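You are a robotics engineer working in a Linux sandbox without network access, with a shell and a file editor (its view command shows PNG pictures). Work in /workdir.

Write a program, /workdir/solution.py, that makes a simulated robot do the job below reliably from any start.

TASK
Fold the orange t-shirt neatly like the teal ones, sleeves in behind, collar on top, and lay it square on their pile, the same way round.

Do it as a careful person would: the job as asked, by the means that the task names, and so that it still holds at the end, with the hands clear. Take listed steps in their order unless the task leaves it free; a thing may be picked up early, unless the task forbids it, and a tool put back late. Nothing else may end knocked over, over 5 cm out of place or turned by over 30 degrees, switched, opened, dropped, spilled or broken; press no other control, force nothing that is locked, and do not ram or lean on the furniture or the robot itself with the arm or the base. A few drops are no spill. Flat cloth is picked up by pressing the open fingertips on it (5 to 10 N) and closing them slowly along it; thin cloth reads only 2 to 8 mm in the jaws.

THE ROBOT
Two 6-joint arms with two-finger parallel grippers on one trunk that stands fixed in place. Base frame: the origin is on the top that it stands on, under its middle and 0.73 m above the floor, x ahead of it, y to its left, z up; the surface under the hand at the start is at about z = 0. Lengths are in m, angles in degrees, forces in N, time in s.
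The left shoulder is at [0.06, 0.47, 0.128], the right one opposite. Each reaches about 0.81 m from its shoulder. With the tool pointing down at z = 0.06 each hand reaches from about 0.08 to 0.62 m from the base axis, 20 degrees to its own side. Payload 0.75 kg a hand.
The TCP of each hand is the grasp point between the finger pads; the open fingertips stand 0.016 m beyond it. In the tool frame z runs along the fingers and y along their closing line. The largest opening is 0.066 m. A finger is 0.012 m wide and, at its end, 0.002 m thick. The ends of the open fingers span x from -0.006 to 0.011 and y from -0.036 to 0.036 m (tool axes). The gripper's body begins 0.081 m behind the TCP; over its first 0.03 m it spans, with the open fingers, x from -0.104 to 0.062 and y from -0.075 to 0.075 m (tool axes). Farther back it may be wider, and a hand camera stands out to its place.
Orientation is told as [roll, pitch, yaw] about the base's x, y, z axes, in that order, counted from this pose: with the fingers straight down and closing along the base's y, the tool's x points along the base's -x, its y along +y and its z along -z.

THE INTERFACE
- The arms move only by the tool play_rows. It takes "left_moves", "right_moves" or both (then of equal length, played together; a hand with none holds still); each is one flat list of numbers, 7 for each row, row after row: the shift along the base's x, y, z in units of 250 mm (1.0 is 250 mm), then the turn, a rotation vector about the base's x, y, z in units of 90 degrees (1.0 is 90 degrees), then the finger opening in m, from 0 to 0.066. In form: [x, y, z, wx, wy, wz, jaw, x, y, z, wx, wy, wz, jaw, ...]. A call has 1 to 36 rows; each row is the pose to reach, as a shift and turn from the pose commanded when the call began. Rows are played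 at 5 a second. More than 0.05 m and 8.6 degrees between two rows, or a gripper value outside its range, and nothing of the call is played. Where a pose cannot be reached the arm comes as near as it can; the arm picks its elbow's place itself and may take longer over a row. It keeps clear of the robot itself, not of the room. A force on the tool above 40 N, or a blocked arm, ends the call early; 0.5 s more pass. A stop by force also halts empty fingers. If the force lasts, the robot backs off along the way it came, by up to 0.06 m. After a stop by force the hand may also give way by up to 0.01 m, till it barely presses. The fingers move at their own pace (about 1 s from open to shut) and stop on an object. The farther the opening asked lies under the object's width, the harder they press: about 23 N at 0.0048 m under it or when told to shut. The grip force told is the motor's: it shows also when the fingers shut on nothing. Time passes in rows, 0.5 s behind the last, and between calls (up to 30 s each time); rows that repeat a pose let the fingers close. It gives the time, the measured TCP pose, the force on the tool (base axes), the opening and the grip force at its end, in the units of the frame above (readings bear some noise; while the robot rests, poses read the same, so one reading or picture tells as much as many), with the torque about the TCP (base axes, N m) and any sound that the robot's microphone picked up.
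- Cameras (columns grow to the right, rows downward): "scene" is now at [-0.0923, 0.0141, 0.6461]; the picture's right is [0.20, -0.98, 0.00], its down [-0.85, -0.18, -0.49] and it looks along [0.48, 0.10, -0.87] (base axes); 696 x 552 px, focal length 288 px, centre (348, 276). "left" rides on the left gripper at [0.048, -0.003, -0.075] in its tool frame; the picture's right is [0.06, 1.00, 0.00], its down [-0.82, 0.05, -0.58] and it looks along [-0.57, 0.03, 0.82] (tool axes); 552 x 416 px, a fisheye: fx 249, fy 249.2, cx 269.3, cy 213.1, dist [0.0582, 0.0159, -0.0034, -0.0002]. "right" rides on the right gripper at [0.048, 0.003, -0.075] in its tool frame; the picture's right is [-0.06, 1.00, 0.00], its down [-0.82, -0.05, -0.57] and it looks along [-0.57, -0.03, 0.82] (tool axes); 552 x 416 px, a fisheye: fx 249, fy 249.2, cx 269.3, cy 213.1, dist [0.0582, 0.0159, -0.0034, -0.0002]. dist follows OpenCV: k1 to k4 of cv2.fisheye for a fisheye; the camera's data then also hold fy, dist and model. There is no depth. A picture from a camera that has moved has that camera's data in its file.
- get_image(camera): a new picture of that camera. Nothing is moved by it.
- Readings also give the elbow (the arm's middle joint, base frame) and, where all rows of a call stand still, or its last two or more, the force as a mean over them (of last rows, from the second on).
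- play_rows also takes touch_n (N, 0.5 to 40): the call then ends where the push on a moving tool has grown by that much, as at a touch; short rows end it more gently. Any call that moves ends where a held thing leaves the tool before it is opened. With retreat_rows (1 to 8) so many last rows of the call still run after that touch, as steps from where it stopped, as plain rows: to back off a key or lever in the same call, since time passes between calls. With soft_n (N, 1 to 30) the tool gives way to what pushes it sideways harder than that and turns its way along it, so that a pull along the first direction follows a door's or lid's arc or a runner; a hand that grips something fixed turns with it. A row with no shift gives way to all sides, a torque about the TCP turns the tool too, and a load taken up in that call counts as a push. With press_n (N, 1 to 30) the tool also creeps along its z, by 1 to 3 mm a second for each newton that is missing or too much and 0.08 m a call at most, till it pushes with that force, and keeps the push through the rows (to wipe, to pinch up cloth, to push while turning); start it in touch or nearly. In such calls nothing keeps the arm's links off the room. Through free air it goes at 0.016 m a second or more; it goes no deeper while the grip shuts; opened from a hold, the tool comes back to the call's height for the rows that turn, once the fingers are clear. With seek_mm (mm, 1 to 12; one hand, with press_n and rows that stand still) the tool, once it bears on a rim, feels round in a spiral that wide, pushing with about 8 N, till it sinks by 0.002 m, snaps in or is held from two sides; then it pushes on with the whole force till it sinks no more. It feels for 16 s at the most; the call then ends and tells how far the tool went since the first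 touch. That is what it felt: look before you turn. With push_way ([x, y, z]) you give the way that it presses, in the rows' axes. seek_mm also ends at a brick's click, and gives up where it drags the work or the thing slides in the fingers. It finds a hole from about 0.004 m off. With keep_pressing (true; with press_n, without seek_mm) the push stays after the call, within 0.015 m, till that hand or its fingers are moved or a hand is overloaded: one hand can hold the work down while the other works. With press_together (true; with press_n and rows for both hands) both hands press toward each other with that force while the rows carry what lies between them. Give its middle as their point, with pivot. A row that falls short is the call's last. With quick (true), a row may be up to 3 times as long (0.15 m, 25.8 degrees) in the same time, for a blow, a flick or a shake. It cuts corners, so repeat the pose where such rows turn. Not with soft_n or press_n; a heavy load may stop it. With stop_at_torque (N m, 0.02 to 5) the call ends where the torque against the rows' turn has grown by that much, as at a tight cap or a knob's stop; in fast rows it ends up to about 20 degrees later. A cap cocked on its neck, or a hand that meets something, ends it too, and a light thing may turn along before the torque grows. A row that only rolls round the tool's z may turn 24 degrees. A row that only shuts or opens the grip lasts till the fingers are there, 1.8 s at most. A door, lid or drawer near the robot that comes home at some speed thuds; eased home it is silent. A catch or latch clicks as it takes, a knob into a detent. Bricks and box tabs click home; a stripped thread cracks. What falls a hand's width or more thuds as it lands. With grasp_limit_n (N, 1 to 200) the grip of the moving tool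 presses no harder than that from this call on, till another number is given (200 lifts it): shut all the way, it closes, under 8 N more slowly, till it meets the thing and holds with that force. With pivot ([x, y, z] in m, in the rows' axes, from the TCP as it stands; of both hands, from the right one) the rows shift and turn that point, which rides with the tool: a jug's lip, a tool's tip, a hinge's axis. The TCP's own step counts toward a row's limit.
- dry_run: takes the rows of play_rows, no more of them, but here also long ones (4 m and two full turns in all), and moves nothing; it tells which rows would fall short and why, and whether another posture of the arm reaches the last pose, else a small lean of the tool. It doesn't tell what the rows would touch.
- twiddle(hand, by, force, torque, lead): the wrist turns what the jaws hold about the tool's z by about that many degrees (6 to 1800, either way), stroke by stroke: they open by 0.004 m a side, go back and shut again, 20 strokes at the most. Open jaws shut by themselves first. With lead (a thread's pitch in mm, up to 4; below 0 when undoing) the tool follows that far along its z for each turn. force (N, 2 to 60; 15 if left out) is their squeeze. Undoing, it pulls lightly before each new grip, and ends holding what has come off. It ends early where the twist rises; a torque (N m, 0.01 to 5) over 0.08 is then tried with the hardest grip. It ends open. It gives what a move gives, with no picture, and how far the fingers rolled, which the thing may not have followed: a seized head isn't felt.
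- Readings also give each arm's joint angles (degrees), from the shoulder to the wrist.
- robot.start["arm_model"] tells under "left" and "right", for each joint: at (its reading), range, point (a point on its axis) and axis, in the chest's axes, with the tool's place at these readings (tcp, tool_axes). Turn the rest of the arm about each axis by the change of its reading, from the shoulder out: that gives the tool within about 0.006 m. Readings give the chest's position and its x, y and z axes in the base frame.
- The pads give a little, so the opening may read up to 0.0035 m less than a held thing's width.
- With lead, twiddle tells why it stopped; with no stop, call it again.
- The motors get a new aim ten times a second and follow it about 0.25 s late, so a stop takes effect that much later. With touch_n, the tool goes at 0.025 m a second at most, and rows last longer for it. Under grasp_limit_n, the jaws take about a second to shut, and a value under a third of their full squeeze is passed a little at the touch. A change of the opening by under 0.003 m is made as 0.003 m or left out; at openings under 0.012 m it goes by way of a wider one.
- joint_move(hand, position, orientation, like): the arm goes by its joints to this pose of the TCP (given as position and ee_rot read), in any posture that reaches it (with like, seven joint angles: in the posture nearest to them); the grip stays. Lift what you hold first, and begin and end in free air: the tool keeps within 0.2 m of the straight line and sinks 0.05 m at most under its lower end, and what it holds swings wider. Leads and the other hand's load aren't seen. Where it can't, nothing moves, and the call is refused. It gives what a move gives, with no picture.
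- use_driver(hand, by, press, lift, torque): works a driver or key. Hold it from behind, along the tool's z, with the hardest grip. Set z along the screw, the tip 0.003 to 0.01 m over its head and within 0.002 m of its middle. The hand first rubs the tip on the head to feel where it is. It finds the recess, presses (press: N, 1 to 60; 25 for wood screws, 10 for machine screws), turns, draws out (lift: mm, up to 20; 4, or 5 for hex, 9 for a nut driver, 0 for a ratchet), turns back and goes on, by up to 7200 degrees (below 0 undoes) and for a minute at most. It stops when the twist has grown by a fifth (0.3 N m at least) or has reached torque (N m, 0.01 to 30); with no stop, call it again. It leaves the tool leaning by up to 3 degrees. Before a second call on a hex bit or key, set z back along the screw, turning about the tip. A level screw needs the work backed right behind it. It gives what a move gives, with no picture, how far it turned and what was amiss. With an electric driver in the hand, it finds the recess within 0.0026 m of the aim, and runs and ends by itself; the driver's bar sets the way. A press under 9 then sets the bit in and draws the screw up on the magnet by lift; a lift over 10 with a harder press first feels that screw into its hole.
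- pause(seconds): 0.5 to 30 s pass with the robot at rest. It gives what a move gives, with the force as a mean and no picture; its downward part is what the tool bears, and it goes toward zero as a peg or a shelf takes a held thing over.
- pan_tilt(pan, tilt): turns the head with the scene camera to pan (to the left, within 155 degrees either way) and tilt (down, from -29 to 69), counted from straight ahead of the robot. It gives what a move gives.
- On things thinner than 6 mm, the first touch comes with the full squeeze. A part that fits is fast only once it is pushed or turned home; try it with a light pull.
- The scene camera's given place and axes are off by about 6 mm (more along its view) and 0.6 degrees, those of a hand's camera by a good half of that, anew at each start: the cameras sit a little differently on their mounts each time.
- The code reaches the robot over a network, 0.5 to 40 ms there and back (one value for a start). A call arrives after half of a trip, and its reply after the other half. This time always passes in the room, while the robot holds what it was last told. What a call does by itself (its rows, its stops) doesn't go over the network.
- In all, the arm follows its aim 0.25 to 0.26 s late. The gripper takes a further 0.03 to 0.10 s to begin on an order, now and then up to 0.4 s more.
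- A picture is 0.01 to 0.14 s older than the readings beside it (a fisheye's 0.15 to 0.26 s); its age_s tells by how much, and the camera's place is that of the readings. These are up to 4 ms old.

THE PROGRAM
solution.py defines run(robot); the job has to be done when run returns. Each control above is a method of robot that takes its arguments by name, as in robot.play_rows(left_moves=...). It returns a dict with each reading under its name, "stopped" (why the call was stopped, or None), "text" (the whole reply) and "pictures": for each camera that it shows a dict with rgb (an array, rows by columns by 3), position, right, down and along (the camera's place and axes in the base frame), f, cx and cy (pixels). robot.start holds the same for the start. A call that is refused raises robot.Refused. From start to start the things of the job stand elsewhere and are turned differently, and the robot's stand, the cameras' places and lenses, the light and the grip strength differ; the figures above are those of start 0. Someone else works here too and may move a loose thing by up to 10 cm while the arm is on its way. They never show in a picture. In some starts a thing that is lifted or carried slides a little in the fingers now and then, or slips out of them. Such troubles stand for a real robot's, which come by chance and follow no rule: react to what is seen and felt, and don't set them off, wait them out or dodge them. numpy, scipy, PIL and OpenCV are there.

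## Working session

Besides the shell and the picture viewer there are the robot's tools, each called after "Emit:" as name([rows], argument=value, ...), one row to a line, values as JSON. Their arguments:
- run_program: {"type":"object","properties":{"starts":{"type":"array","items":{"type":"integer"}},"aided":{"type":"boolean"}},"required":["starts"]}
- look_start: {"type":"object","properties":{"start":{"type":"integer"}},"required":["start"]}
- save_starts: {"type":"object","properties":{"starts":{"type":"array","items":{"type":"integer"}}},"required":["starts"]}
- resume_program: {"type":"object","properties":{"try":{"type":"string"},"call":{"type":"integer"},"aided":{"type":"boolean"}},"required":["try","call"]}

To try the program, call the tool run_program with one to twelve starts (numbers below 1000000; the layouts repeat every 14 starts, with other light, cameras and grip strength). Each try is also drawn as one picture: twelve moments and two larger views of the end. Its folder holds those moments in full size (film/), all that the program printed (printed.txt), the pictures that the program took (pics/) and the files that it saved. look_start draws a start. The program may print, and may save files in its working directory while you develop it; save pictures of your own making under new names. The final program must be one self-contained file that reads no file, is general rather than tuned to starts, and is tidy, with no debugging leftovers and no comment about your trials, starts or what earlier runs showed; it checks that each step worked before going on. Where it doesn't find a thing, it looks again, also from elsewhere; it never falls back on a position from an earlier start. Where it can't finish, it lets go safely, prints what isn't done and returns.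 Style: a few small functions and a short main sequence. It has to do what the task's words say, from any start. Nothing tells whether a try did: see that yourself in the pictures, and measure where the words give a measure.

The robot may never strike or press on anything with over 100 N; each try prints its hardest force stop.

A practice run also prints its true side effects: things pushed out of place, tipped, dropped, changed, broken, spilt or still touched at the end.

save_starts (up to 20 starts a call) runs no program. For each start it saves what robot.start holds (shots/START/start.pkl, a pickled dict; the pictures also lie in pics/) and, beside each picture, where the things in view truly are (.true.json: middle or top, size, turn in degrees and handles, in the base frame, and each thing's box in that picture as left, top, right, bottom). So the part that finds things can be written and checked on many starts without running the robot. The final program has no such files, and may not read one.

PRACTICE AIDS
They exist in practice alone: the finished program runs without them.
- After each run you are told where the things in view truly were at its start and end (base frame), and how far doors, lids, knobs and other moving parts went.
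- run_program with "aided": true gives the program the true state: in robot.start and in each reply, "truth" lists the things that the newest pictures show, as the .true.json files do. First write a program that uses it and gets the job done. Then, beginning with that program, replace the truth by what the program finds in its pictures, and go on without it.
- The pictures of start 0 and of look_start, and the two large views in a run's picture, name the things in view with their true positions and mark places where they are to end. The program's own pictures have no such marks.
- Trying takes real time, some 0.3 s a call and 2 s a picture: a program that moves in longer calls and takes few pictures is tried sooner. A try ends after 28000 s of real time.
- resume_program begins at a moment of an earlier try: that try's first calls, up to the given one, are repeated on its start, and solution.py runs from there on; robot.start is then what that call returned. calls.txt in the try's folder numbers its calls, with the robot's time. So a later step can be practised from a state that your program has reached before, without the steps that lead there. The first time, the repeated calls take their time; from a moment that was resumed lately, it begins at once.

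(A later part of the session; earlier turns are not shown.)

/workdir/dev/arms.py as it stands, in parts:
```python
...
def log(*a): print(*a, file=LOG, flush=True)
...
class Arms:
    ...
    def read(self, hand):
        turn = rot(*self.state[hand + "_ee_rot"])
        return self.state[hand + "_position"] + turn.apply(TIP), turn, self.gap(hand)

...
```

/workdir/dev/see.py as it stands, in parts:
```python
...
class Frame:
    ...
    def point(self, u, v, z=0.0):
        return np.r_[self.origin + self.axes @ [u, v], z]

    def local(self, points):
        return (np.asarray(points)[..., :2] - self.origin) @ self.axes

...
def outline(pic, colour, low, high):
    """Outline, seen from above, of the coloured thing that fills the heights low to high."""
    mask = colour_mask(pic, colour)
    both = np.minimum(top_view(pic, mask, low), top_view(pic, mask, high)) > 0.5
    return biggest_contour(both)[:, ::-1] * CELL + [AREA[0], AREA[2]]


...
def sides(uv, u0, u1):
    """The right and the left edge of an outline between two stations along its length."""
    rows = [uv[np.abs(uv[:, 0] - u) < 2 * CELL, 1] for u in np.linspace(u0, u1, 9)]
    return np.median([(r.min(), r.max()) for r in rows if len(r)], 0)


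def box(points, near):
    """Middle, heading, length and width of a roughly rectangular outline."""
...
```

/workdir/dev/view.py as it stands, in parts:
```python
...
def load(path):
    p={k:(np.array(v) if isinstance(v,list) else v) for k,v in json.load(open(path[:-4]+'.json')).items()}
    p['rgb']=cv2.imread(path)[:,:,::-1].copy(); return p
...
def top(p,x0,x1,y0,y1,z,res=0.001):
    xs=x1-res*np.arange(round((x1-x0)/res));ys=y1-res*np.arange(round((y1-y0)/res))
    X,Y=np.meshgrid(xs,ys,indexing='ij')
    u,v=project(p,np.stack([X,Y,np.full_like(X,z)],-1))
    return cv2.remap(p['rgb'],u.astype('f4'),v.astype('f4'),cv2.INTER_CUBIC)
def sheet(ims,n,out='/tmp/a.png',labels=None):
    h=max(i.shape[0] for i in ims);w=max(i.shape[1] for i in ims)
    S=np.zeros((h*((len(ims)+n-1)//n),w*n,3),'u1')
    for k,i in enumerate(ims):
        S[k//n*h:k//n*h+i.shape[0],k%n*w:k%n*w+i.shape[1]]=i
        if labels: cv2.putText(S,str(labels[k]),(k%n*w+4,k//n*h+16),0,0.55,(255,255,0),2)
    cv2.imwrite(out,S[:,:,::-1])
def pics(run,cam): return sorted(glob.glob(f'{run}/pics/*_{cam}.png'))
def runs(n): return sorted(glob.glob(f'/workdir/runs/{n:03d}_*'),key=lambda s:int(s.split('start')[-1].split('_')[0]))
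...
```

View /tmp/a.png

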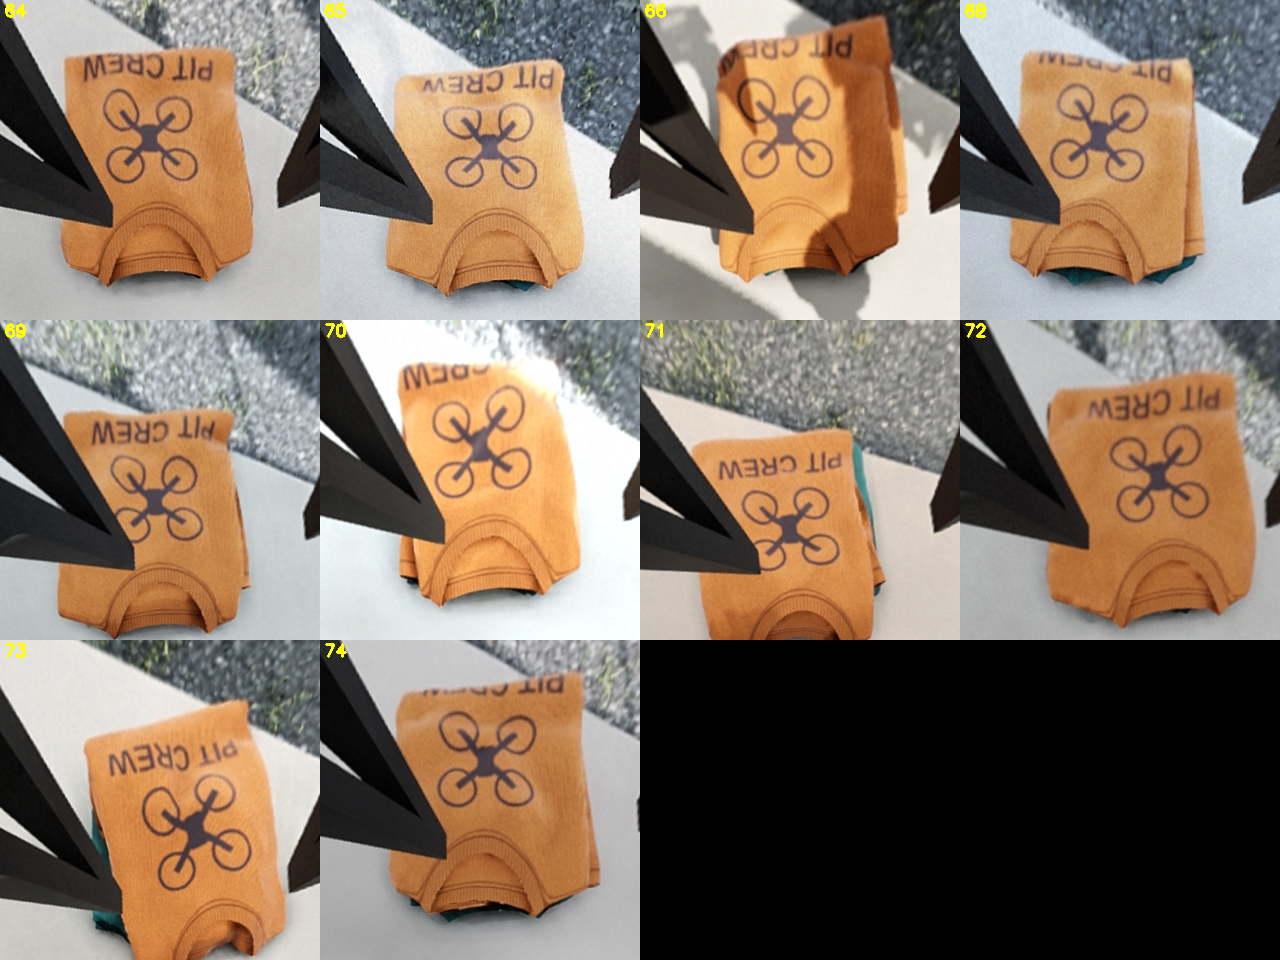

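```bash
cd /workdir && grep -l press_n runs/*/*.py dev/* 2>/dev/null | head; ls runs/016_start64; cat > dev/t5.py <<'E'
import sys,re; sys.path.insert(0,'/workdir/dev')
from view import *
from see import *
D=[]
for n in map(int,sys.argv[1:]):
  for r in runs(n):
    L=open(r+'/log.txt').read()
    al=[np.r_[np.array(a.split(),float),np.array(b.split(),float)] for a,b in re.findall(r'align \w+ \[(.*?)\] \[(.*?)\]',L)]
    T=re.findall(r'see (?:side|strip) .*\n   truth orange (\[.*?\]) corners (\[\[.*?\]\]) own (\[\[.*?\]\]) neck (\[.*?\])',L)
    P=pics(r,'scene'); hd=L.split('\n')[0].split(); W,taper=float(hd[5]),float(hd[6])
    S=[]
    for i in (2,3,4):
        p=load(P[i]); pts=outline(p,'orange',0.002,0.005 if i<4 else 0.01); S.append((pts,box(pts,0)))
    def ends(i):
        pts,(F,l,w)=S[i]; uv=F.local(pts)
        return F,uv,l,sides(uv,0.02-l/2,0.08-l/2),sides(uv,l/2-0.075,l/2-0.045)
    def neckv(F,uv,l):
        t=uv[uv[:,0]>l/2-0.04]; 
        return None
    F0,uv0,l0,n0,f0=ends(0); F1,uv1,l1,n1,f1=ends(1); F2,uv2,l2,n2,f2=ends(2)
    tr=[[np.array(eval(x))/1e3 for x in t] for t in T]
    bias=S[0][1][0].point(-l0/2,n0.mean())[:2]-tr[0][2][:2,:2].mean(0)
    nk=[F.local(t[3][:2]+bias)[1] for F,t in zip((F0,F1,F2),tr)]
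    body=n0[1]-n0[0]
    e_near1=(n1[1]-n1[0])-(body/2+W/2+0.002-taper*0.87); e_far1=(f1[1]-nk[1])-(W/2+0.002)
    w_near,w_far=n2[1]-n2[0],f2[1]-f2[0]
    D.append([e_near1*1e3,e_far1*1e3,(w_near-W)*1e3,(w_far-W)*1e3,(nk[2]-f2.mean())*1e3,al[1][3],al[0][3],al[2][3],al[3][3],(f2[1]-nk[2]-W/2)*1e3,(nk[2]-f2[0]-W/2)*1e3])
    print(r[-2:],np.round(D[-1]).astype(int))
D=np.array(D); print('mean',D.mean(0).round(1),'\nsd',D.std(0).round(1))
for a,b,name in ((0,5,'near1'),(1,6,'far1'),(2,7,'near2'),(3,8,'far2'),(10,8,'far2 neck')): print(name,'corr',np.corrcoef(D[:,a],D[:,b])[0,1].round(2),'slope',np.polyfit(D[:,b],D[:,a],1).round(2))
E
python3 dev/t5.py 14 15 16
```

```text
runs/003_start0/solution.py
runs/004_start0/solution.py
runs/004_start8/solution.py
runs/005_start0/solution.py
runs/005_start1/solution.py
runs/005_start2/solution.py
runs/005_start3/solution.py
runs/005_start5/solution.py
runs/005_start6/solution.py
runs/006_start0/solution.py
calls.txt
film
film.png
log.txt
pics
printed.txt
solution.py
42 [ -8   2  -1 -14  -9  -2   0   1  -5   2 -16]
43 [ -6  -8 -16  -8  -1  -2   2   2   0  -3  -5]
44 [ 5 -9  7 18 17 -2 -1  1  0 -9 26]
45 [  3   1   9  -1 -22  -4   1   3  -3  21 -22]
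46 [-4  8 -7  3 -9 -2 -1  2 -4 11 -8]
47 [ 5 -4 -2 -4  1  0 -1  1 -2 -3 -1]
48 [-9 -6  1 15 -3 -4 -2  1 -1 10  5]
49 [-1 -7 13 13 12 -4  0 -1 -4 -5 18]
50 [ 2 -6  5 -4 -2 -1 -1  0 -2  0 -4]
53 [ -1 -10   5  -5   7  -3   3   1  -3  -9   5]
54 [ -3  13  -6   2 -17  -6  -2   1  -3  18 -16]
55 [ 10   5 -17  -6  -1   0   1  -1   0  -2  -4]
56 [ 2 -2 -9  9 -1 -2  0  2 -6  5  3]
57 [ -1 -22  -7  -8  19  -2   1   0   0 -23  15]
58 [ 3  5 -2 13  0 -3 -1  3  2  6  7]
59 [ 6  2 -3  9 -6 -2  1  2 -4 10 -1]
60 [-9  2 10  9 -5 -1 -1  0 -5 10 -1]
61 [ -3 -12   0   2  -1   0   0   3  -2   3   0]
62 [  9   1 -12  10   2  -3  -2   1  -2   3   7]
63 [-3 -1  3 -4 -2 -3  0  2 -3  0 -4]
64 [-4 -2  1  4 -5 -1 -1 -1 -2  7 -3]
65 [ 0 -9  4  2  6 -2  0  1 -4 -5  7]
66 [  3  12 -10   0 -13   2  -1   1   2  13 -13]
67 [  2  -6   2 -12  -6  -2   3   1  -1   0 -12]
68 [ 11  -3   0  -8 -19  -1  -2  -1  -4  16 -23]
69 [ 0 -6 11 -4  1  1  0 -1 -2 -3 -1]
70 [ -1   7 -11 -14 -11  -2   0   2  -6   4 -18]
71 [ -3 -23  -5 -14  10  -2   1   0   0 -17   2]
72 [ 0 -9  4 27 13 -2 -1  3  1  0 27]
73 [ 1  4 -5 11 -4 -4  1  4 -3  9  2]
74 [ -2   2   2   6 -10  -1  -1   2  -3  13  -7]
75 [ 4 -8 14 -6  1  0  0  3 -4 -4 -2]
mean [ 0.2 -2.7 -0.5  1.4 -1.8 -1.9 -0.2  1.1 -2.3  2.5 -1.1] 
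sd [ 5.   8.2  7.9  9.9  9.5  1.5  1.3  1.2  2.2  9.5 11.8]
near1 corr 0.25 slope [0.81 1.73]
far1 corr -0.34 slope [-2.12 -3.15]
near2 corr -0.03 slope [-0.21 -0.31]
far2 corr 0.21 slope [0.93 3.56]
far2 neck corr 0.4 slope [2.15 3.77]
```

```bash
cd /workdir && python3 - <<'E'
import sys,re; sys.path.insert(0,'dev')
from view import *
ims=[];lab=[]
for n,k in ((16,72),(14,44),(16,68),(14,45),(15,57),(16,71)):
    r=f'runs/{n:03d}_start{k}'; P=pics(r,'scene'); L=open(r+'/log.txt').read()
    for i in (3,4):
        ims.append(top(load(P[i]),0.28,0.56,-0.24,0.2,0.005,0.0013)); lab.append(f'{k}:{i}')
    print(k); print('\n'.join(l[:118] for l in L.split('see strip')[0].split('\n') if re.match(r'(  align|(press|shut|down) t=\S+ [lr] tip=\[4)',l)))
sheet(ims,4,labels=lab)
E
```

```text
72
  align left [-0.6 -0.4 -0.3] [-0.8  0.4  0.9] [0.5 0.7] 178
  align right [-5.7 -3.9  0.7] [-2.1 -0.4 -4.7] [0.6 0.9] 166
press t=7.2 l tip=[431, 88, 7] aim=[428, 89, -9] rot=[-0.7, -36.4, 2.6] F=[-2.1, 0.0, 12.2] gap=0.047 gf=0.1
press t=8.0 l tip=[431, 88, 6] aim=[428, 89, -9] rot=[-0.6, -36.5, 2.5] F=[-1.2, 0.9, 12.3] gap=0.0473 gf=0.2
shut t=10.3 l tip=[430, 88, 6] aim=[428, 89, -1] rot=[-0.5, -36.1, 2.3] F=[-0.2, -0.1, 8.4] gap=0.0037 gf=24.4
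down t=14.8 l tip=[428, 114, 9] aim=[431, 114, 15] rot=[0.7, -35.0, 2.3] F=[3.7, -8.5, 0.8] gap=0.0037 gf=24.7
  align left [-6.2 12.7  5. ] [ 2.6 -1.6  0.3] [0.8 1.1] 175
  align right [ 5.1 -1.3 -3.9] [ 1.4 -0.7 -5.3] [0.6 0.8] 180
press t=23.9 r tip=[427, -45, 8] aim=[426, -46, -9] rot=[1.0, -36.4, 0.0] F=[0.5, 1.3, 12.0] gap=0.0475 gf=0.6
press t=24.6 r tip=[427, -45, 8] aim=[426, -46, -9] rot=[1.0, -36.5, 0.1] F=[-0.5, 0.3, 13.5] gap=0.0475 gf=0.7
shut t=27.0 r tip=[427, -46, 7] aim=[426, -46, -1] rot=[0.7, -36.2, 0.3] F=[0.8, -1.5, 6.8] gap=0.003 gf=31.8
down t=31.4 r tip=[425, -48, 8] aim=[430, -51, 15] rot=[-0.4, -35.0, 1.1] F=[3.4, 9.9, 2.9] gap=0.003 gf=31.7
44
  align left [4.5 2.2 1.5] [-1.1 -0.1  0.4] [0.5 0.7] 179
  align right [-0.7 -3.6  1.1] [-1.8  0.7 -4.2] [0.7 0.9] 170
press t=7.5 l tip=[432, 83, 6] aim=[428, 85, -9] rot=[-0.9, -36.5, 2.7] F=[0.3, -2.0, 11.9] gap=0.0471 gf=0.7
press t=8.3 l tip=[432, 84, 6] aim=[428, 85, -9] rot=[-0.8, -36.5, 2.6] F=[0.3, -1.7, 12.3] gap=0.0471 gf=0.4
shut t=10.6 l tip=[430, 84, 6] aim=[428, 85, -2] rot=[-0.8, -36.1, 2.7] F=[3.2, -2.9, 7.8] gap=0.0036 gf=33.3
down t=15.2 l tip=[425, 109, 10] aim=[430, 111, 15] rot=[0.7, -35.1, 1.9] F=[3.8, -8.1, 2.1] gap=0.0036 gf=32.4
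  align left [3.9 7.5 1.4] [ 1.2 -0.1  1.1] [0.7 1.3] 161
  align right [ 8.9  1.  -4.3] [ 0.4 -1.1 -5.7] [0.6 0.8] 179
press t=25.5 r tip=[419, -36, 8] aim=[417, -37, -9] rot=[0.9, -36.5, 0.4] F=[0.0, 0.6, 12.2] gap=0.048 gf=0.4
press t=26.2 r tip=[419, -36, 8] aim=[417, -37, -9] rot=[0.9, -36.5, 0.5] F=[-1.6, 0.0, 13.1] gap=0.048 gf=0.3
shut t=28.6 r tip=[419, -36, 7] aim=[417, -37, -1] rot=[1.0, -36.4, 0.2] F=[0.7, -1.0, 7.4] gap=0.003 gf=32.7
down t=32.9 r tip=[415, -39, 10] aim=[421, -42, 15] rot=[-0.6, -35.0, 1.2] F=[3.0, 10.7, 3.3] gap=0.003 gf=32.5
68
  align left [10.5 -5.2  5.4] [-1.7  0.2 -1.1] [0.7 1. ] 207
  align right [ 7.8 -9.1 -1.2] [-1.3 -3.2  2.1] [0.6 0.9] 193
press t=7.0 l tip=[436, 99, 6] aim=[433, 101, -9] rot=[-0.9, -36.4, 3.3] F=[-1.0, -0.2, 10.9] gap=0.0474 gf=0.6
shut t=9.8 l tip=[435, 100, 5] aim=[433, 101, -1] rot=[-0.3, -36.5, 3.1] F=[0.6, -0.1, 7.9] gap=0.0035 gf=33.0
down t=14.2 l tip=[433, 118, 8] aim=[435, 120, 15] rot=[0.8, -35.1, 2.4] F=[3.8, -7.9, 1.7] gap=0.0035 gf=32.6
  align left [ 5.4 -2.6  0.3] [-1.1 -2.  -0.6] [0.8 1.1] 199
  align right [12.9  2.4  1.9] [-4.4 -2.1 -0.6] [0.6 1.2] 184
press t=23.9 r tip=[433, -46, 5] aim=[432, -47, -9] rot=[1.5, -35.8, -0.2] F=[-0.5, -0.5, 9.6] gap=0.0483 gf=0.1
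shut t=26.2 r tip=[433, -46, 5] aim=[432, -47, -1] rot=[0.9, -36.0, 0.8] F=[-0.6, 0.0, 8.0] gap=0.0035 gf=33.3
down t=30.6 r tip=[432, -52, 7] aim=[436, -52, 15] rot=[-0.6, -34.5, 1.2] F=[3.4, 8.8, 1.7] gap=0.0035 gf=33.4
45
  align left [12.9 13.5  1. ] [ 0.9  0.4 -1.1] [0.7 1.1] 176
  align right [ 4.1 -0.4  3.9] [-3.5 -0.3  1.8] [0.7 1. ] 205
press t=7.2 l tip=[426, 89, 9] aim=[422, 91, -9] rot=[-1.5, -36.4, 3.7] F=[-1.0, -1.0, 12.7] gap=0.0474 gf=0.1
shut t=10.0 l tip=[425, 87, 9] aim=[422, 91, -1] rot=[-1.1, -36.6, 2.4] F=[3.1, -1.9, 9.0] gap=0.0035 gf=32.8
down t=14.4 l tip=[423, 98, 11] aim=[426, 100, 15] rot=[0.6, -35.2, 1.8] F=[3.5, -8.2, 3.5] gap=0.0035 gf=33.1
  align left [ 5.8 21.  -1. ] [ 3.2 -2.3 -0.8] [0.9 1.7] 178
  align right [ 5.5  0.5 -1.9] [-3.3 -0.  -1.2] [0.7 1.3] 182
press t=24.2 r tip=[427, -29, 8] aim=[424, -30, -9] rot=[1.9, -36.2, -0.8] F=[0.4, 1.2, 11.1] gap=0.048 gf=0.0
shut t=26.6 r tip=[425, -27, 8] aim=[424, -30, -1] rot=[1.3, -36.4, 0.5] F=[0.3, 1.4, 9.5] gap=0.0038 gf=33.5
down t=30.9 r tip=[424, -34, 10] aim=[428, -35, 15] rot=[-0.1, -35.0, 0.6] F=[2.3, 8.2, 3.5] gap=0.0038 gf=33.3
57
  align left [15.2  1.4  4.4] [ 0.9  1.6 -1.8] [1.4 4.6] 221
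  align right [7.1 2.9 4.9] [-2.2 -2.8 -2.5] [0.6 0.9] 181
press t=7.3 l tip=[430, 99, 4] aim=[429, 98, -9] rot=[-1.2, -36.0, 3.5] F=[0.5, -1.0, 6.3] gap=0.0472 gf=0.0
press t=8.0 l tip=[432, 97, 4] aim=[429, 98, -15] rot=[-1.6, -36.6, 3.4] F=[-1.3, 0.7, 11.8] gap=0.0473 gf=0.0
shut t=10.8 l tip=[431, 96, 4] aim=[429, 98, -8] rot=[-1.2, -36.4, 2.5] F=[-0.8, 0.4, 9.9] gap=0.0034 gf=30.5
down t=15.2 l tip=[427, 113, 8] aim=[432, 113, 15] rot=[0.8, -34.7, 2.3] F=[4.9, -8.7, 0.7] gap=0.0034 gf=30.6
  align left [  5.9  -4.5 -11.5] [ 0.2  1.4 -3.5] [1.  2.6] 160
  align right [18.3  9.9  3.3] [ 0.  -2.5 -2.3] [0.7 1.9] 231
press t=24.4 r tip=[426, -63, 4] aim=[425, -62, -9] rot=[0.9, -36.2, -0.9] F=[-0.1, -0.3, 8.7] gap=0.048 gf=0.1
press t=25.1 r tip=[427, -61, 4] aim=[425, -62, -13] rot=[1.2, -36.5, -0.7] F=[-0.9, 1.2, 11.5] gap=0.048 gf=0.0
shut t=27.4 r tip=[427, -63, 4] aim=[425, -62, -5] rot=[0.8, -36.1, -0.8] F=[-0.3, -3.5, 7.2] gap=0.0038 gf=10.6
down t=31.7 r tip=[425, -68, 7] aim=[429, -67, 15] rot=[-1.1, -34.7, 0.4] F=[3.4, 9.3, 0.9] gap=0.0037 gf=9.6
71
  align left [8.4 1.  3.5] [ 0.8  1.7 -1.3] [1.  2.3] 187
  align right [ 0.8 -5.2  4.7] [-2.5 -2.4 -2.2] [0.6 0.9] 204
press t=7.2 l tip=[422, 99, 4] aim=[420, 99, -9] rot=[-1.3, -35.9, 4.0] F=[0.3, -0.8, 7.9] gap=0.0472 gf=0.1
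press t=7.9 l tip=[423, 99, 4] aim=[420, 99, -14] rot=[-1.5, -36.3, 3.9] F=[-1.0, 0.1, 11.9] gap=0.0472 gf=0.1
shut t=10.7 l tip=[421, 98, 4] aim=[420, 99, -6] rot=[-0.9, -36.4, 3.1] F=[0.8, -1.0, 9.2] gap=0.0031 gf=33.2
down t=15.0 l tip=[419, 114, 8] aim=[423, 114, 15] rot=[0.8, -34.9, 2.8] F=[4.3, -7.6, -0.5] gap=0.0031 gf=32.7
  align left [  5.4  -1.6 -13.5] [ 0.4  1.1 -3.6] [1.2 2.7] 154
  align right [ 5.5  7.9 -0.4] [ 0.  -2.  -2.3] [0.6 1.2] 190
press t=29.1 r tip=[418, -58, 4] aim=[418, -58, -9] rot=[0.7, -36.0, -2.3] F=[-1.2, 1.5, 8.2] gap=0.0484 gf=0.6
press t=29.9 r tip=[419, -58, 4] aim=[418, -58, -13] rot=[0.7, -36.3, -2.1] F=[-1.8, -2.2, 11.0] gap=0.0484 gf=0.4
shut t=32.2 r tip=[420, -57, 3] aim=[418, -58, -6] rot=[1.2, -36.6, -2.5] F=[1.1, 2.0, 6.9] gap=0.0039 gf=27.9
down t=36.5 r tip=[419, -64, 6] aim=[422, -63, 15] rot=[-1.0, -34.7, -1.4] F=[3.7, 9.9, -0.1] gap=0.0035 gf=28.2
```

View /tmp/a.png

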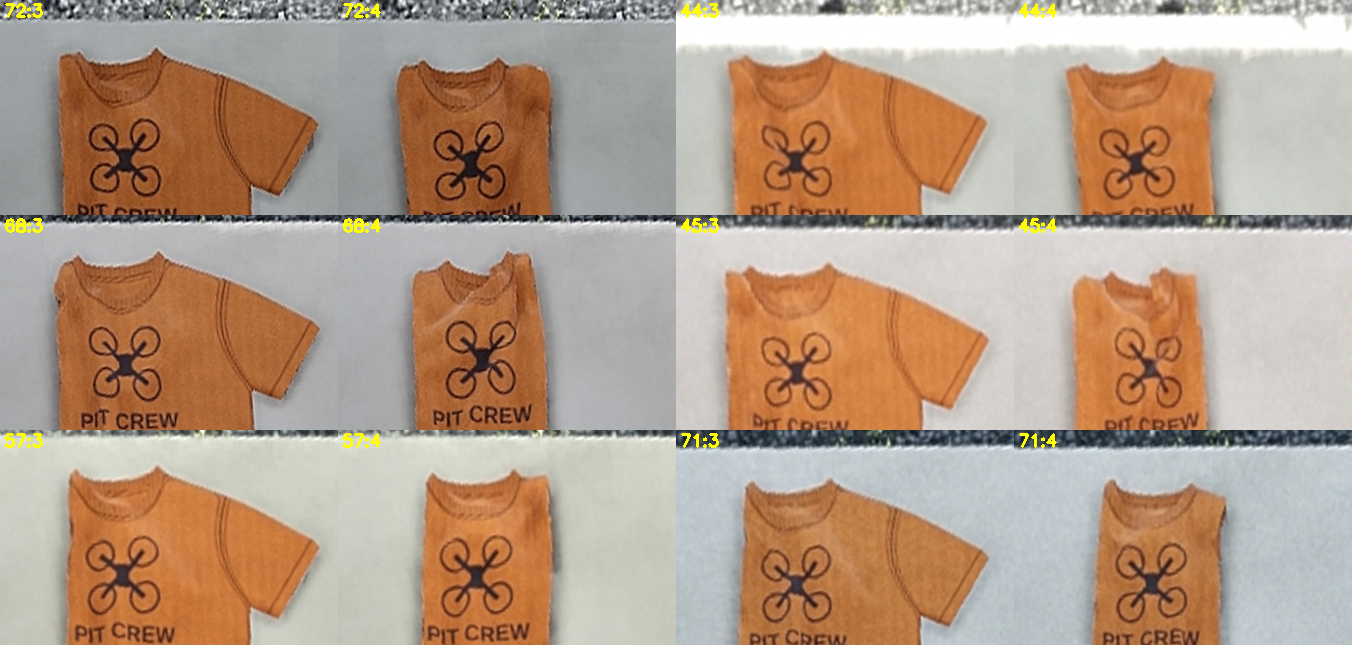

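```bash
cd /workdir && cat > dev/t6.py <<'E'
import sys,re; sys.path.insert(0,'/workdir/dev')
from view import *
D=[]
for n in map(int,sys.argv[1:]):
  for r in runs(n):
    L=open(r+'/log.txt').read(); parts=re.split(r'see (?:side|strip)',L)[1:]
    tr=[[np.array(eval(x)) for x in re.search(r'truth orange (\[.*?\]) corners (\[\[.*?\]\]) own (\[\[.*?\]\]) neck (\[.*?\])',p).groups()] for p in parts[:3]]
    row=[int(r.split('start')[1])%14]
    for i,side in ((0,1),(1,-1)):
        p=parts[i]
        for role,h in (('far','left' if side>0 else 'right'),('near','right' if side>0 else 'left')):
            q=np.array(re.search(r'align '+h+r' \[.*?\] \[(.*?)\]',p)[1].split(),float)
            g=lambda tag,j:[eval(x) for x in re.findall(tag+r' t=\S+ '+h[0]+r' tip=(\[.*?\]) aim=(\[.*?\]) rot=(\[.*?\]) F=(\[.*?\]) gap=(\S+)',p)[j]]
            pr,dn=g('press',-1),g('down',0)
            if role=='far': sh=tr[i+1][3][1]-tr[i][3][1]
            else: sh=tr[i+1][2][1 if side>0 else 0][1]-tr[i][2][1 if side>0 else 0][1]
            row+=[side*(sh-(dn[0][1]-pr[0][1])),side*(q[0]+pr[2][0]),side*pr[2][0],dn[4]*1e3]
    D.append(row)
D=np.array(sorted(D)); np.set_printoptions(linewidth=200,suppress=True)
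for d in D: print(int(d[0]),' | '.join('%4.0f %5.1f %4.1f %3.1f'%tuple(d[j:j+4]) for j in (1,5,9,13)))
for j,name in zip((1,5,9,13),('far1','near1','far2','near2')):
    print(name,'shift',D[:,j].mean().round(1),D[:,j].std().round(1),'tilt',D[:,j+1].mean().round(1),D[:,j+1].std().round(1),'corr',np.corrcoef(D[:,j],D[:,j+1])[0,1].round(2),np.polyfit(D[:,j+1],D[:,j],1).round(1),'reading corr',np.corrcoef(D[:,j],D[:,j+2])[0,1].round(2))
E
python3 dev/t6.py 14 15 16; grep -h -B1 -A3 press_n runs/006_start0/solution.py | head -30
```

```text
0   17  -1.2 -1.3 4.3 |   34  -0.4  1.4 4.3 |   17   4.5 -1.6 2.6 |   26  -0.9  0.8 3.4
0   18  -1.3 -1.0 3.4 |   28  -0.6  1.7 3.8 |   14   3.6 -1.6 3.2 |   26   0.3  0.9 3.8
0   21  -2.0 -1.5 4.3 |   26  -0.5  1.5 3.4 |   15   4.6 -1.7 3.4 |   23  -0.9  1.0 3.4
1   17   0.6 -1.2 3.1 |   39  -1.8  0.6 3.1 |   19  -1.2 -1.0 3.7 |    7   0.5  2.1 3.4
1   18  -0.7 -1.6 3.4 |   29  -1.1  1.1 3.2 |   16  -1.2 -1.2 3.7 |   24   2.5  2.7 3.5
1   21  -0.7 -1.5 3.1 |   41  -1.5  1.0 3.5 |   22  -0.7 -0.7 3.5 |   13   1.9  2.3 3.5
2   19  -1.4 -0.6 3.7 |   25  -1.1  1.0 3.5 |    5  -2.4 -1.0 3.0 |   26  -1.3  1.3 3.5
2   22  -1.9 -1.2 3.3 |   22  -2.4  0.9 3.0 |    2  -3.0 -1.1 3.6 |   20  -1.4  1.3 3.6
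2   27  -1.9 -0.8 3.6 |   30  -0.7  1.1 3.3 |   -3  -1.3 -0.9 3.0 |   30   0.2  1.4 3.0
3   15  -1.1 -1.7 3.5 |   26  -2.2  1.5 3.2 |    9   0.9 -2.0 3.4 |   18  -2.6  1.0 3.1
3   18  -1.1 -1.8 3.5 |   29  -0.6  1.2 3.2 |   12   2.2 -2.0 3.8 |   12  -0.2  1.3 3.8
3   23  -0.6 -1.5 3.5 |   29  -2.4  1.1 3.5 |   25   1.4 -1.9 3.8 |   -1  -2.1  1.1 3.2
4   22  -1.7 -0.9 3.9 |   25  -0.1  1.0 2.9 |   26   1.9 -1.3 3.2 |   25  -0.4  1.2 3.5
4   24  -2.2 -0.9 3.4 |   24  -0.6  1.2 3.5 |   11   2.4 -1.7 3.5 |   13  -0.6  1.2 3.1
4   30  -2.5 -1.1 3.3 |   29   0.3  1.2 3.6 |   21   2.9 -1.7 4.2 |   12   1.8  1.6 3.0
5   16  -2.2 -1.4 3.5 |   27   1.7  1.4 3.5 |   13   0.4 -1.3 3.6 |   23  -0.3  1.1 3.1
5   18  -1.6 -1.2 4.2 |   30   1.1  1.6 3.5 |   21   1.3 -1.2 3.2 |   10  -1.4  1.2 3.5
5   21  -1.2 -1.1 3.9 |   33   1.6  1.9 3.7 |    8   2.2 -1.4 3.9 |   16  -1.7  1.0 3.2
6   14  -3.7 -1.3 3.5 |   25  -3.0  0.2 3.1 |    8   0.6 -0.9 4.3 |   27  -0.5  0.8 3.9
6   18  -3.0 -0.8 3.2 |   30  -2.9  0.6 4.9 |   24  -0.3 -1.2 3.6 |   10  -0.8  0.5 3.2
7   16  -1.9 -1.4 3.5 |   30  -3.9  0.5 3.2 |   11   2.6 -0.9 3.5 |   12   1.6  0.9 3.5
7   20  -1.2 -1.5 3.6 |   37  -2.2  0.6 4.0 |   18   2.4 -1.0 3.3 |   19  -1.4  0.9 3.0
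8   17  -1.8 -1.1 3.8 |   25   0.4  1.0 3.2 |   18   1.0 -0.9 3.5 |   28   0.4  0.8 3.2
8   21  -2.1 -0.8 3.8 |   24   0.3  1.2 3.4 |   18   0.5 -1.0 3.8 |   15   1.5  0.8 3.0
9   22  -1.0 -0.7 3.6 |   26  -0.8  0.9 3.3 |   14   2.7 -1.8 4.2 |   30   0.9  1.7 3.3
10   23  -2.5 -1.1 4.0 |   27   2.4  0.9 3.2 |    6  -3.7 -1.4 3.4 |   13  -0.8  0.5 2.9
11   18   1.2 -1.9 3.0 |   36  -0.2  2.1 3.0 |   12  -0.6 -1.7 3.2 |   26   0.3  1.4 3.5
11   19   1.2 -1.9 3.3 |   25  -0.7  1.9 3.4 |   18   1.6 -1.2 3.7 |   16   0.2  1.1 3.4
12   10  -3.0 -1.1 3.6 |   35  -4.0  1.7 3.6 |   16   1.4 -1.9 4.4 |   35  -0.0  0.9 3.2
12   17  -2.6 -0.9 3.5 |   21   0.4  1.7 3.2 |   33   2.9 -1.5 3.5 |   29   1.6  0.5 3.5
13   17  -0.7 -1.2 4.0 |   30   2.5  1.4 4.0 |   13   0.6 -1.2 4.0 |   16   2.6  1.6 3.6
13   17  -0.3 -1.4 3.9 |   25   1.1  1.0 3.1 |    5  -0.8 -1.2 3.5 |   20   2.7  1.4 3.5
far1 shift 19.2 3.8 tilt -1.4 1.1 corr -0.01 [-0.  19.2] reading corr 0.27
near1 shift 28.8 4.8 tilt -0.7 1.6 corr -0.2 [-0.6 28.4] reading corr 0.01
far2 shift 14.6 7.4 tilt 0.9 2.0 corr 0.43 [ 1.6 13.1] reading corr -0.12
near2 shift 19.3 8.0 tilt 0.1 1.4 corr 0.13 [ 0.8 19.3] reading corr -0.1
                s.cmd[h]=list(p[i:i+36][-1])
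                if s.last['stopped'] or 'press_n' in kw: s.cmd[h][0]=s.tip(h)
            if s.last['stopped']: break
        return s.last
    def go(s,step=0.04,turn=7.5,jaw=0.015,hold=0,opts={},**goals):
```

```bash
cd /workdir && ls . dev && cat dev/see.py
```

```text
.:
dev
pics
runs
shots
solution.py
start0

dev:
arms.py
arms_014.py
cal.py
close.py
e1.py
e2.py
e3.py
e4.py
e5.py
e6.py
ev.py
fake.py
ik.py
lib0.py
lib1.py
see.py
see_014.py
see_print.py
side.py
stages.py
steps.py
steps_012.py
steps_014.py
steps_015.py
t1.py
t2.py
t3.py
t4.py
t5.py
t6.py
view.py
import cv2
import numpy as np
from scipy.interpolate import CubicHermiteSpline
from scipy.optimize import least_squares
from scipy.spatial import cKDTree
from scipy.spatial.transform import Rotation as Rot

CELL = 0.002
AREA = (-0.12, 0.62, -0.55, 0.72)
PILE_TOP = 0.042


class Trouble(Exception):
    """A step of the job could not be done."""


def rot(roll, pitch, yaw):
    return Rot.from_euler("xyz", [roll, pitch, yaw], degrees=True)


def wrap(angle):
    return (angle + 180) % 360 - 180


class Frame:
    """A place and a heading on the table; u runs along the heading, v to its left."""

    def __init__(self, origin, yaw):
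        self.origin, self.yaw = np.array(origin, float), yaw
        self.axes = rot(0, 0, yaw).as_matrix()[:2, :2]

    def point(self, u, v, z=0.0):
        return np.r_[self.origin + self.axes @ [u, v], z]

    def local(self, points):
        return (np.asarray(points)[..., :2] - self.origin) @ self.axes

    def moved(self, u, v, turn=0.0):
        return Frame(self.point(u, v)[:2], wrap(self.yaw + turn))


def route(a, b, count=13):
    """Frames on a smooth curve from a to b that always runs along their v axis."""
    span = np.linalg.norm(b.origin - a.origin) * np.sign(a.local(b.origin)[1])
    curve = CubicHermiteSpline([0, 1], [a.origin, b.origin], [span * a.axes[:, 1], span * b.axes[:, 1]])
    return [Frame(curve(t), np.degrees(np.arctan2(*(curve(t, 1) / span * [-1, 1])))) for t in np.linspace(0, 1, count)]


def colour_mask(pic, colour):
    """Pixels that are clearly more orange, or more teal, than the grey surroundings."""
    rgb = cv2.GaussianBlur(pic["rgb"].astype("f4"), (0, 0), 0.8)
    r, g, b = np.moveaxis(rgb, -1, 0)
    score = (r - b) / (r + 25) if colour == "orange" else (g - r) / (g + 12)
    grey = (rgb.min(-1) > 0.65 * rgb.max(-1)) & (g > 70) & (g < 240)
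    cast = max(0.0, np.median(score[grey])) if grey.any() else 0.0
    mask = score > 0.17 + cast
    return mask & (r > g - 5) if colour == "orange" else mask & (b > r) & (g > 0.75 * b)


def biggest_contour(mask):
    mask = cv2.morphologyEx(mask.astype("u1"), cv2.MORPH_OPEN, np.ones((3, 3)))
    contours, _ = cv2.findContours(mask, cv2.RETR_EXTERNAL, cv2.CHAIN_APPROX_NONE)
    return max(contours, key=cv2.contourArea)[:, 0] if contours else np.zeros((0, 2), int)


def top_view(pic, image, z):
    """Resamples a scene picture onto the level plane at height z."""
    x, y = np.mgrid[AREA[0]:AREA[1]:CELL, AREA[2]:AREA[3]:CELL]
    d = np.stack([x, y, np.full_like(x, z)], -1) - pic["position"]
    depth = np.maximum(d @ pic["along"], 0.01)
    u = pic["cx"] + pic["f"] * (d @ pic["right"]) / depth
    v = pic["cy"] + pic["f"] * (d @ pic["down"]) / depth
    return cv2.remap(image.astype("f4"), u.astype("f4"), v.astype("f4"), cv2.INTER_LINEAR)


def outline(pic, colour, low, high):
    """Outline, seen from above, of the coloured thing that fills the heights low to high."""
    mask = colour_mask(pic, colour)
    both = np.minimum(top_view(pic, mask, low), top_view(pic, mask, high)) > 0.5
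    return biggest_contour(both)[:, ::-1] * CELL + [AREA[0], AREA[2]]


def area(points):
    return cv2.contourArea(points.astype("f4")) if len(points) > 2 else 0.0


def edge_heading(points, near):
    """Heading of the straight edges of an outline, the one of the four nearest to `near`."""
    d = np.roll(points, 12, 0) - np.roll(points, -12, 0)
    angle = np.degrees(np.arctan2(d[:, 1], d[:, 0]))
    best = np.degrees(np.angle(np.exp(4j * np.radians(angle)).sum())) / 4
    for width in (15, 8, 8, 5):
        off = (angle - best + 45) % 90 - 45
        best += np.average(off, weights=np.exp(-(off / width) ** 2))
    return wrap(near + (best - near + 45) % 90 - 45)


def sides(uv, u0, u1):
    """The right and the left edge of an outline between two stations along its length."""
    rows = [uv[np.abs(uv[:, 0] - u) < 2 * CELL, 1] for u in np.linspace(u0, u1, 9)]
    return np.median([(r.min(), r.max()) for r in rows if len(r)], 0)


def box(points, near):
    """Middle, heading, length and width of a roughly rectangular outline."""
    frame = Frame(points.mean(0), edge_heading(points, near))
    uv = frame.local(points)
    u0, u1 = np.percentile(uv[:, 0], [1, 99])
    v0, v1 = sides(uv, 0.8 * u0 + 0.2 * u1, 0.2 * u0 + 0.8 * u1)
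    return frame.moved((u0 + u1) / 2, (v0 + v1) / 2), u1 - u0, v1 - v0


def notch(points, frame):
    """Depth of the neck's hollow in the middle of the outline's front end."""
    uv = frame.local(points)
    middle = uv[np.abs(uv[:, 1]) < 0.015, 0]
    tips = [uv[np.abs(uv[:, 1] - v) < 0.02, 0] for v in (-0.055, 0.055)]
    if not all(map(len, (middle, *tips))):
        return 0.0
    return (tips[0].max() + tips[1].max()) / 2 - middle.max()


def folded(points):
    """Like box, heading to the collar end."""
    frame, length, width = box(points, 0)
    turns = (0, 180) if length > width else (90, 270)
    return max((box(points, frame.yaw + t) for t in turns), key=lambda b: notch(points, b[0]))


def edge_rays(pic, colour):
    """Sight lines of a hand camera to the thing's edge, where no finger hides it."""
    mask = colour_mask(pic, colour)
    light = cv2.GaussianBlur(pic["rgb"].max(-1), (0, 0), 1)
    dark = np.pad((light < 0.45 * np.percentile(light[mask], 70))[2:-2, 2:-2], 2, constant_values=True)
    solid = cv2.morphologyEx((mask & ~dark).astype("u1"), cv2.MORPH_OPEN, np.ones((5, 5)))
    contours, _ = cv2.findContours(solid, cv2.RETR_EXTERNAL, cv2.CHAIN_APPROX_NONE)
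    parts = [c[::3, 0] for c in contours if cv2.contourArea(c) > 1500]
    if not parts:
        return np.zeros((0, 3))
    col, row = np.vstack(parts).T
    free = cv2.dilate(dark.astype("u1"), np.ones((13, 13)))[row, col] == 0
    x, y = (col[free] - pic["cx"]) / pic["f"], (row[free] - pic["cy"]) / pic["fy"]
    radius = angle = np.hypot(x, y) + 1e-9
    for _ in range(8):
        angle = radius / np.polyval([*pic["dist"][::-1], 1], angle ** 2)
    local = np.c_[x / radius * np.sin(angle), y / radius * np.sin(angle), np.cos(angle)]
    rays = local @ np.array([pic["right"], pic["down"], pic["along"]])
    return rays[rays[:, 2] < -0.25]


def hand_error(pic, tip, colour, points, z):
    """How far the fingertips lie from their reading, found by matching the hand's view to an outline."""
    rays, tree = edge_rays(pic, colour), cKDTree(points)
    if len(rays) < 30:
        return None

    def misses(q):
        turn = Rot.from_rotvec(q[3:])
        eye, d = tip + q[:3] + turn.apply(pic["position"] - tip), turn.apply(rays)
        ground = eye + d * ((z - eye[2]) / np.minimum(d[:, 2:], -0.01))
        return tree.query(ground[:, :2])[0] * -rays[:, 2]

    def cost(q, scale):
        fit = np.sqrt(np.log1p((misses(q) / scale) ** 2) * 40 / len(rays))
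        return np.r_[fit, q[:2] / 0.012, q[2] / 0.005, q[3:] / 0.05]

    q = np.zeros(6)
    for scale in (0.02, 0.006, 0.002):
        q = least_squares(cost, q, x_scale=[0.01] * 3 + [0.05] * 3, args=(scale,), max_nfev=25).x
    return q, np.percentile(misses(q), [50, 75]), len(rays)
```

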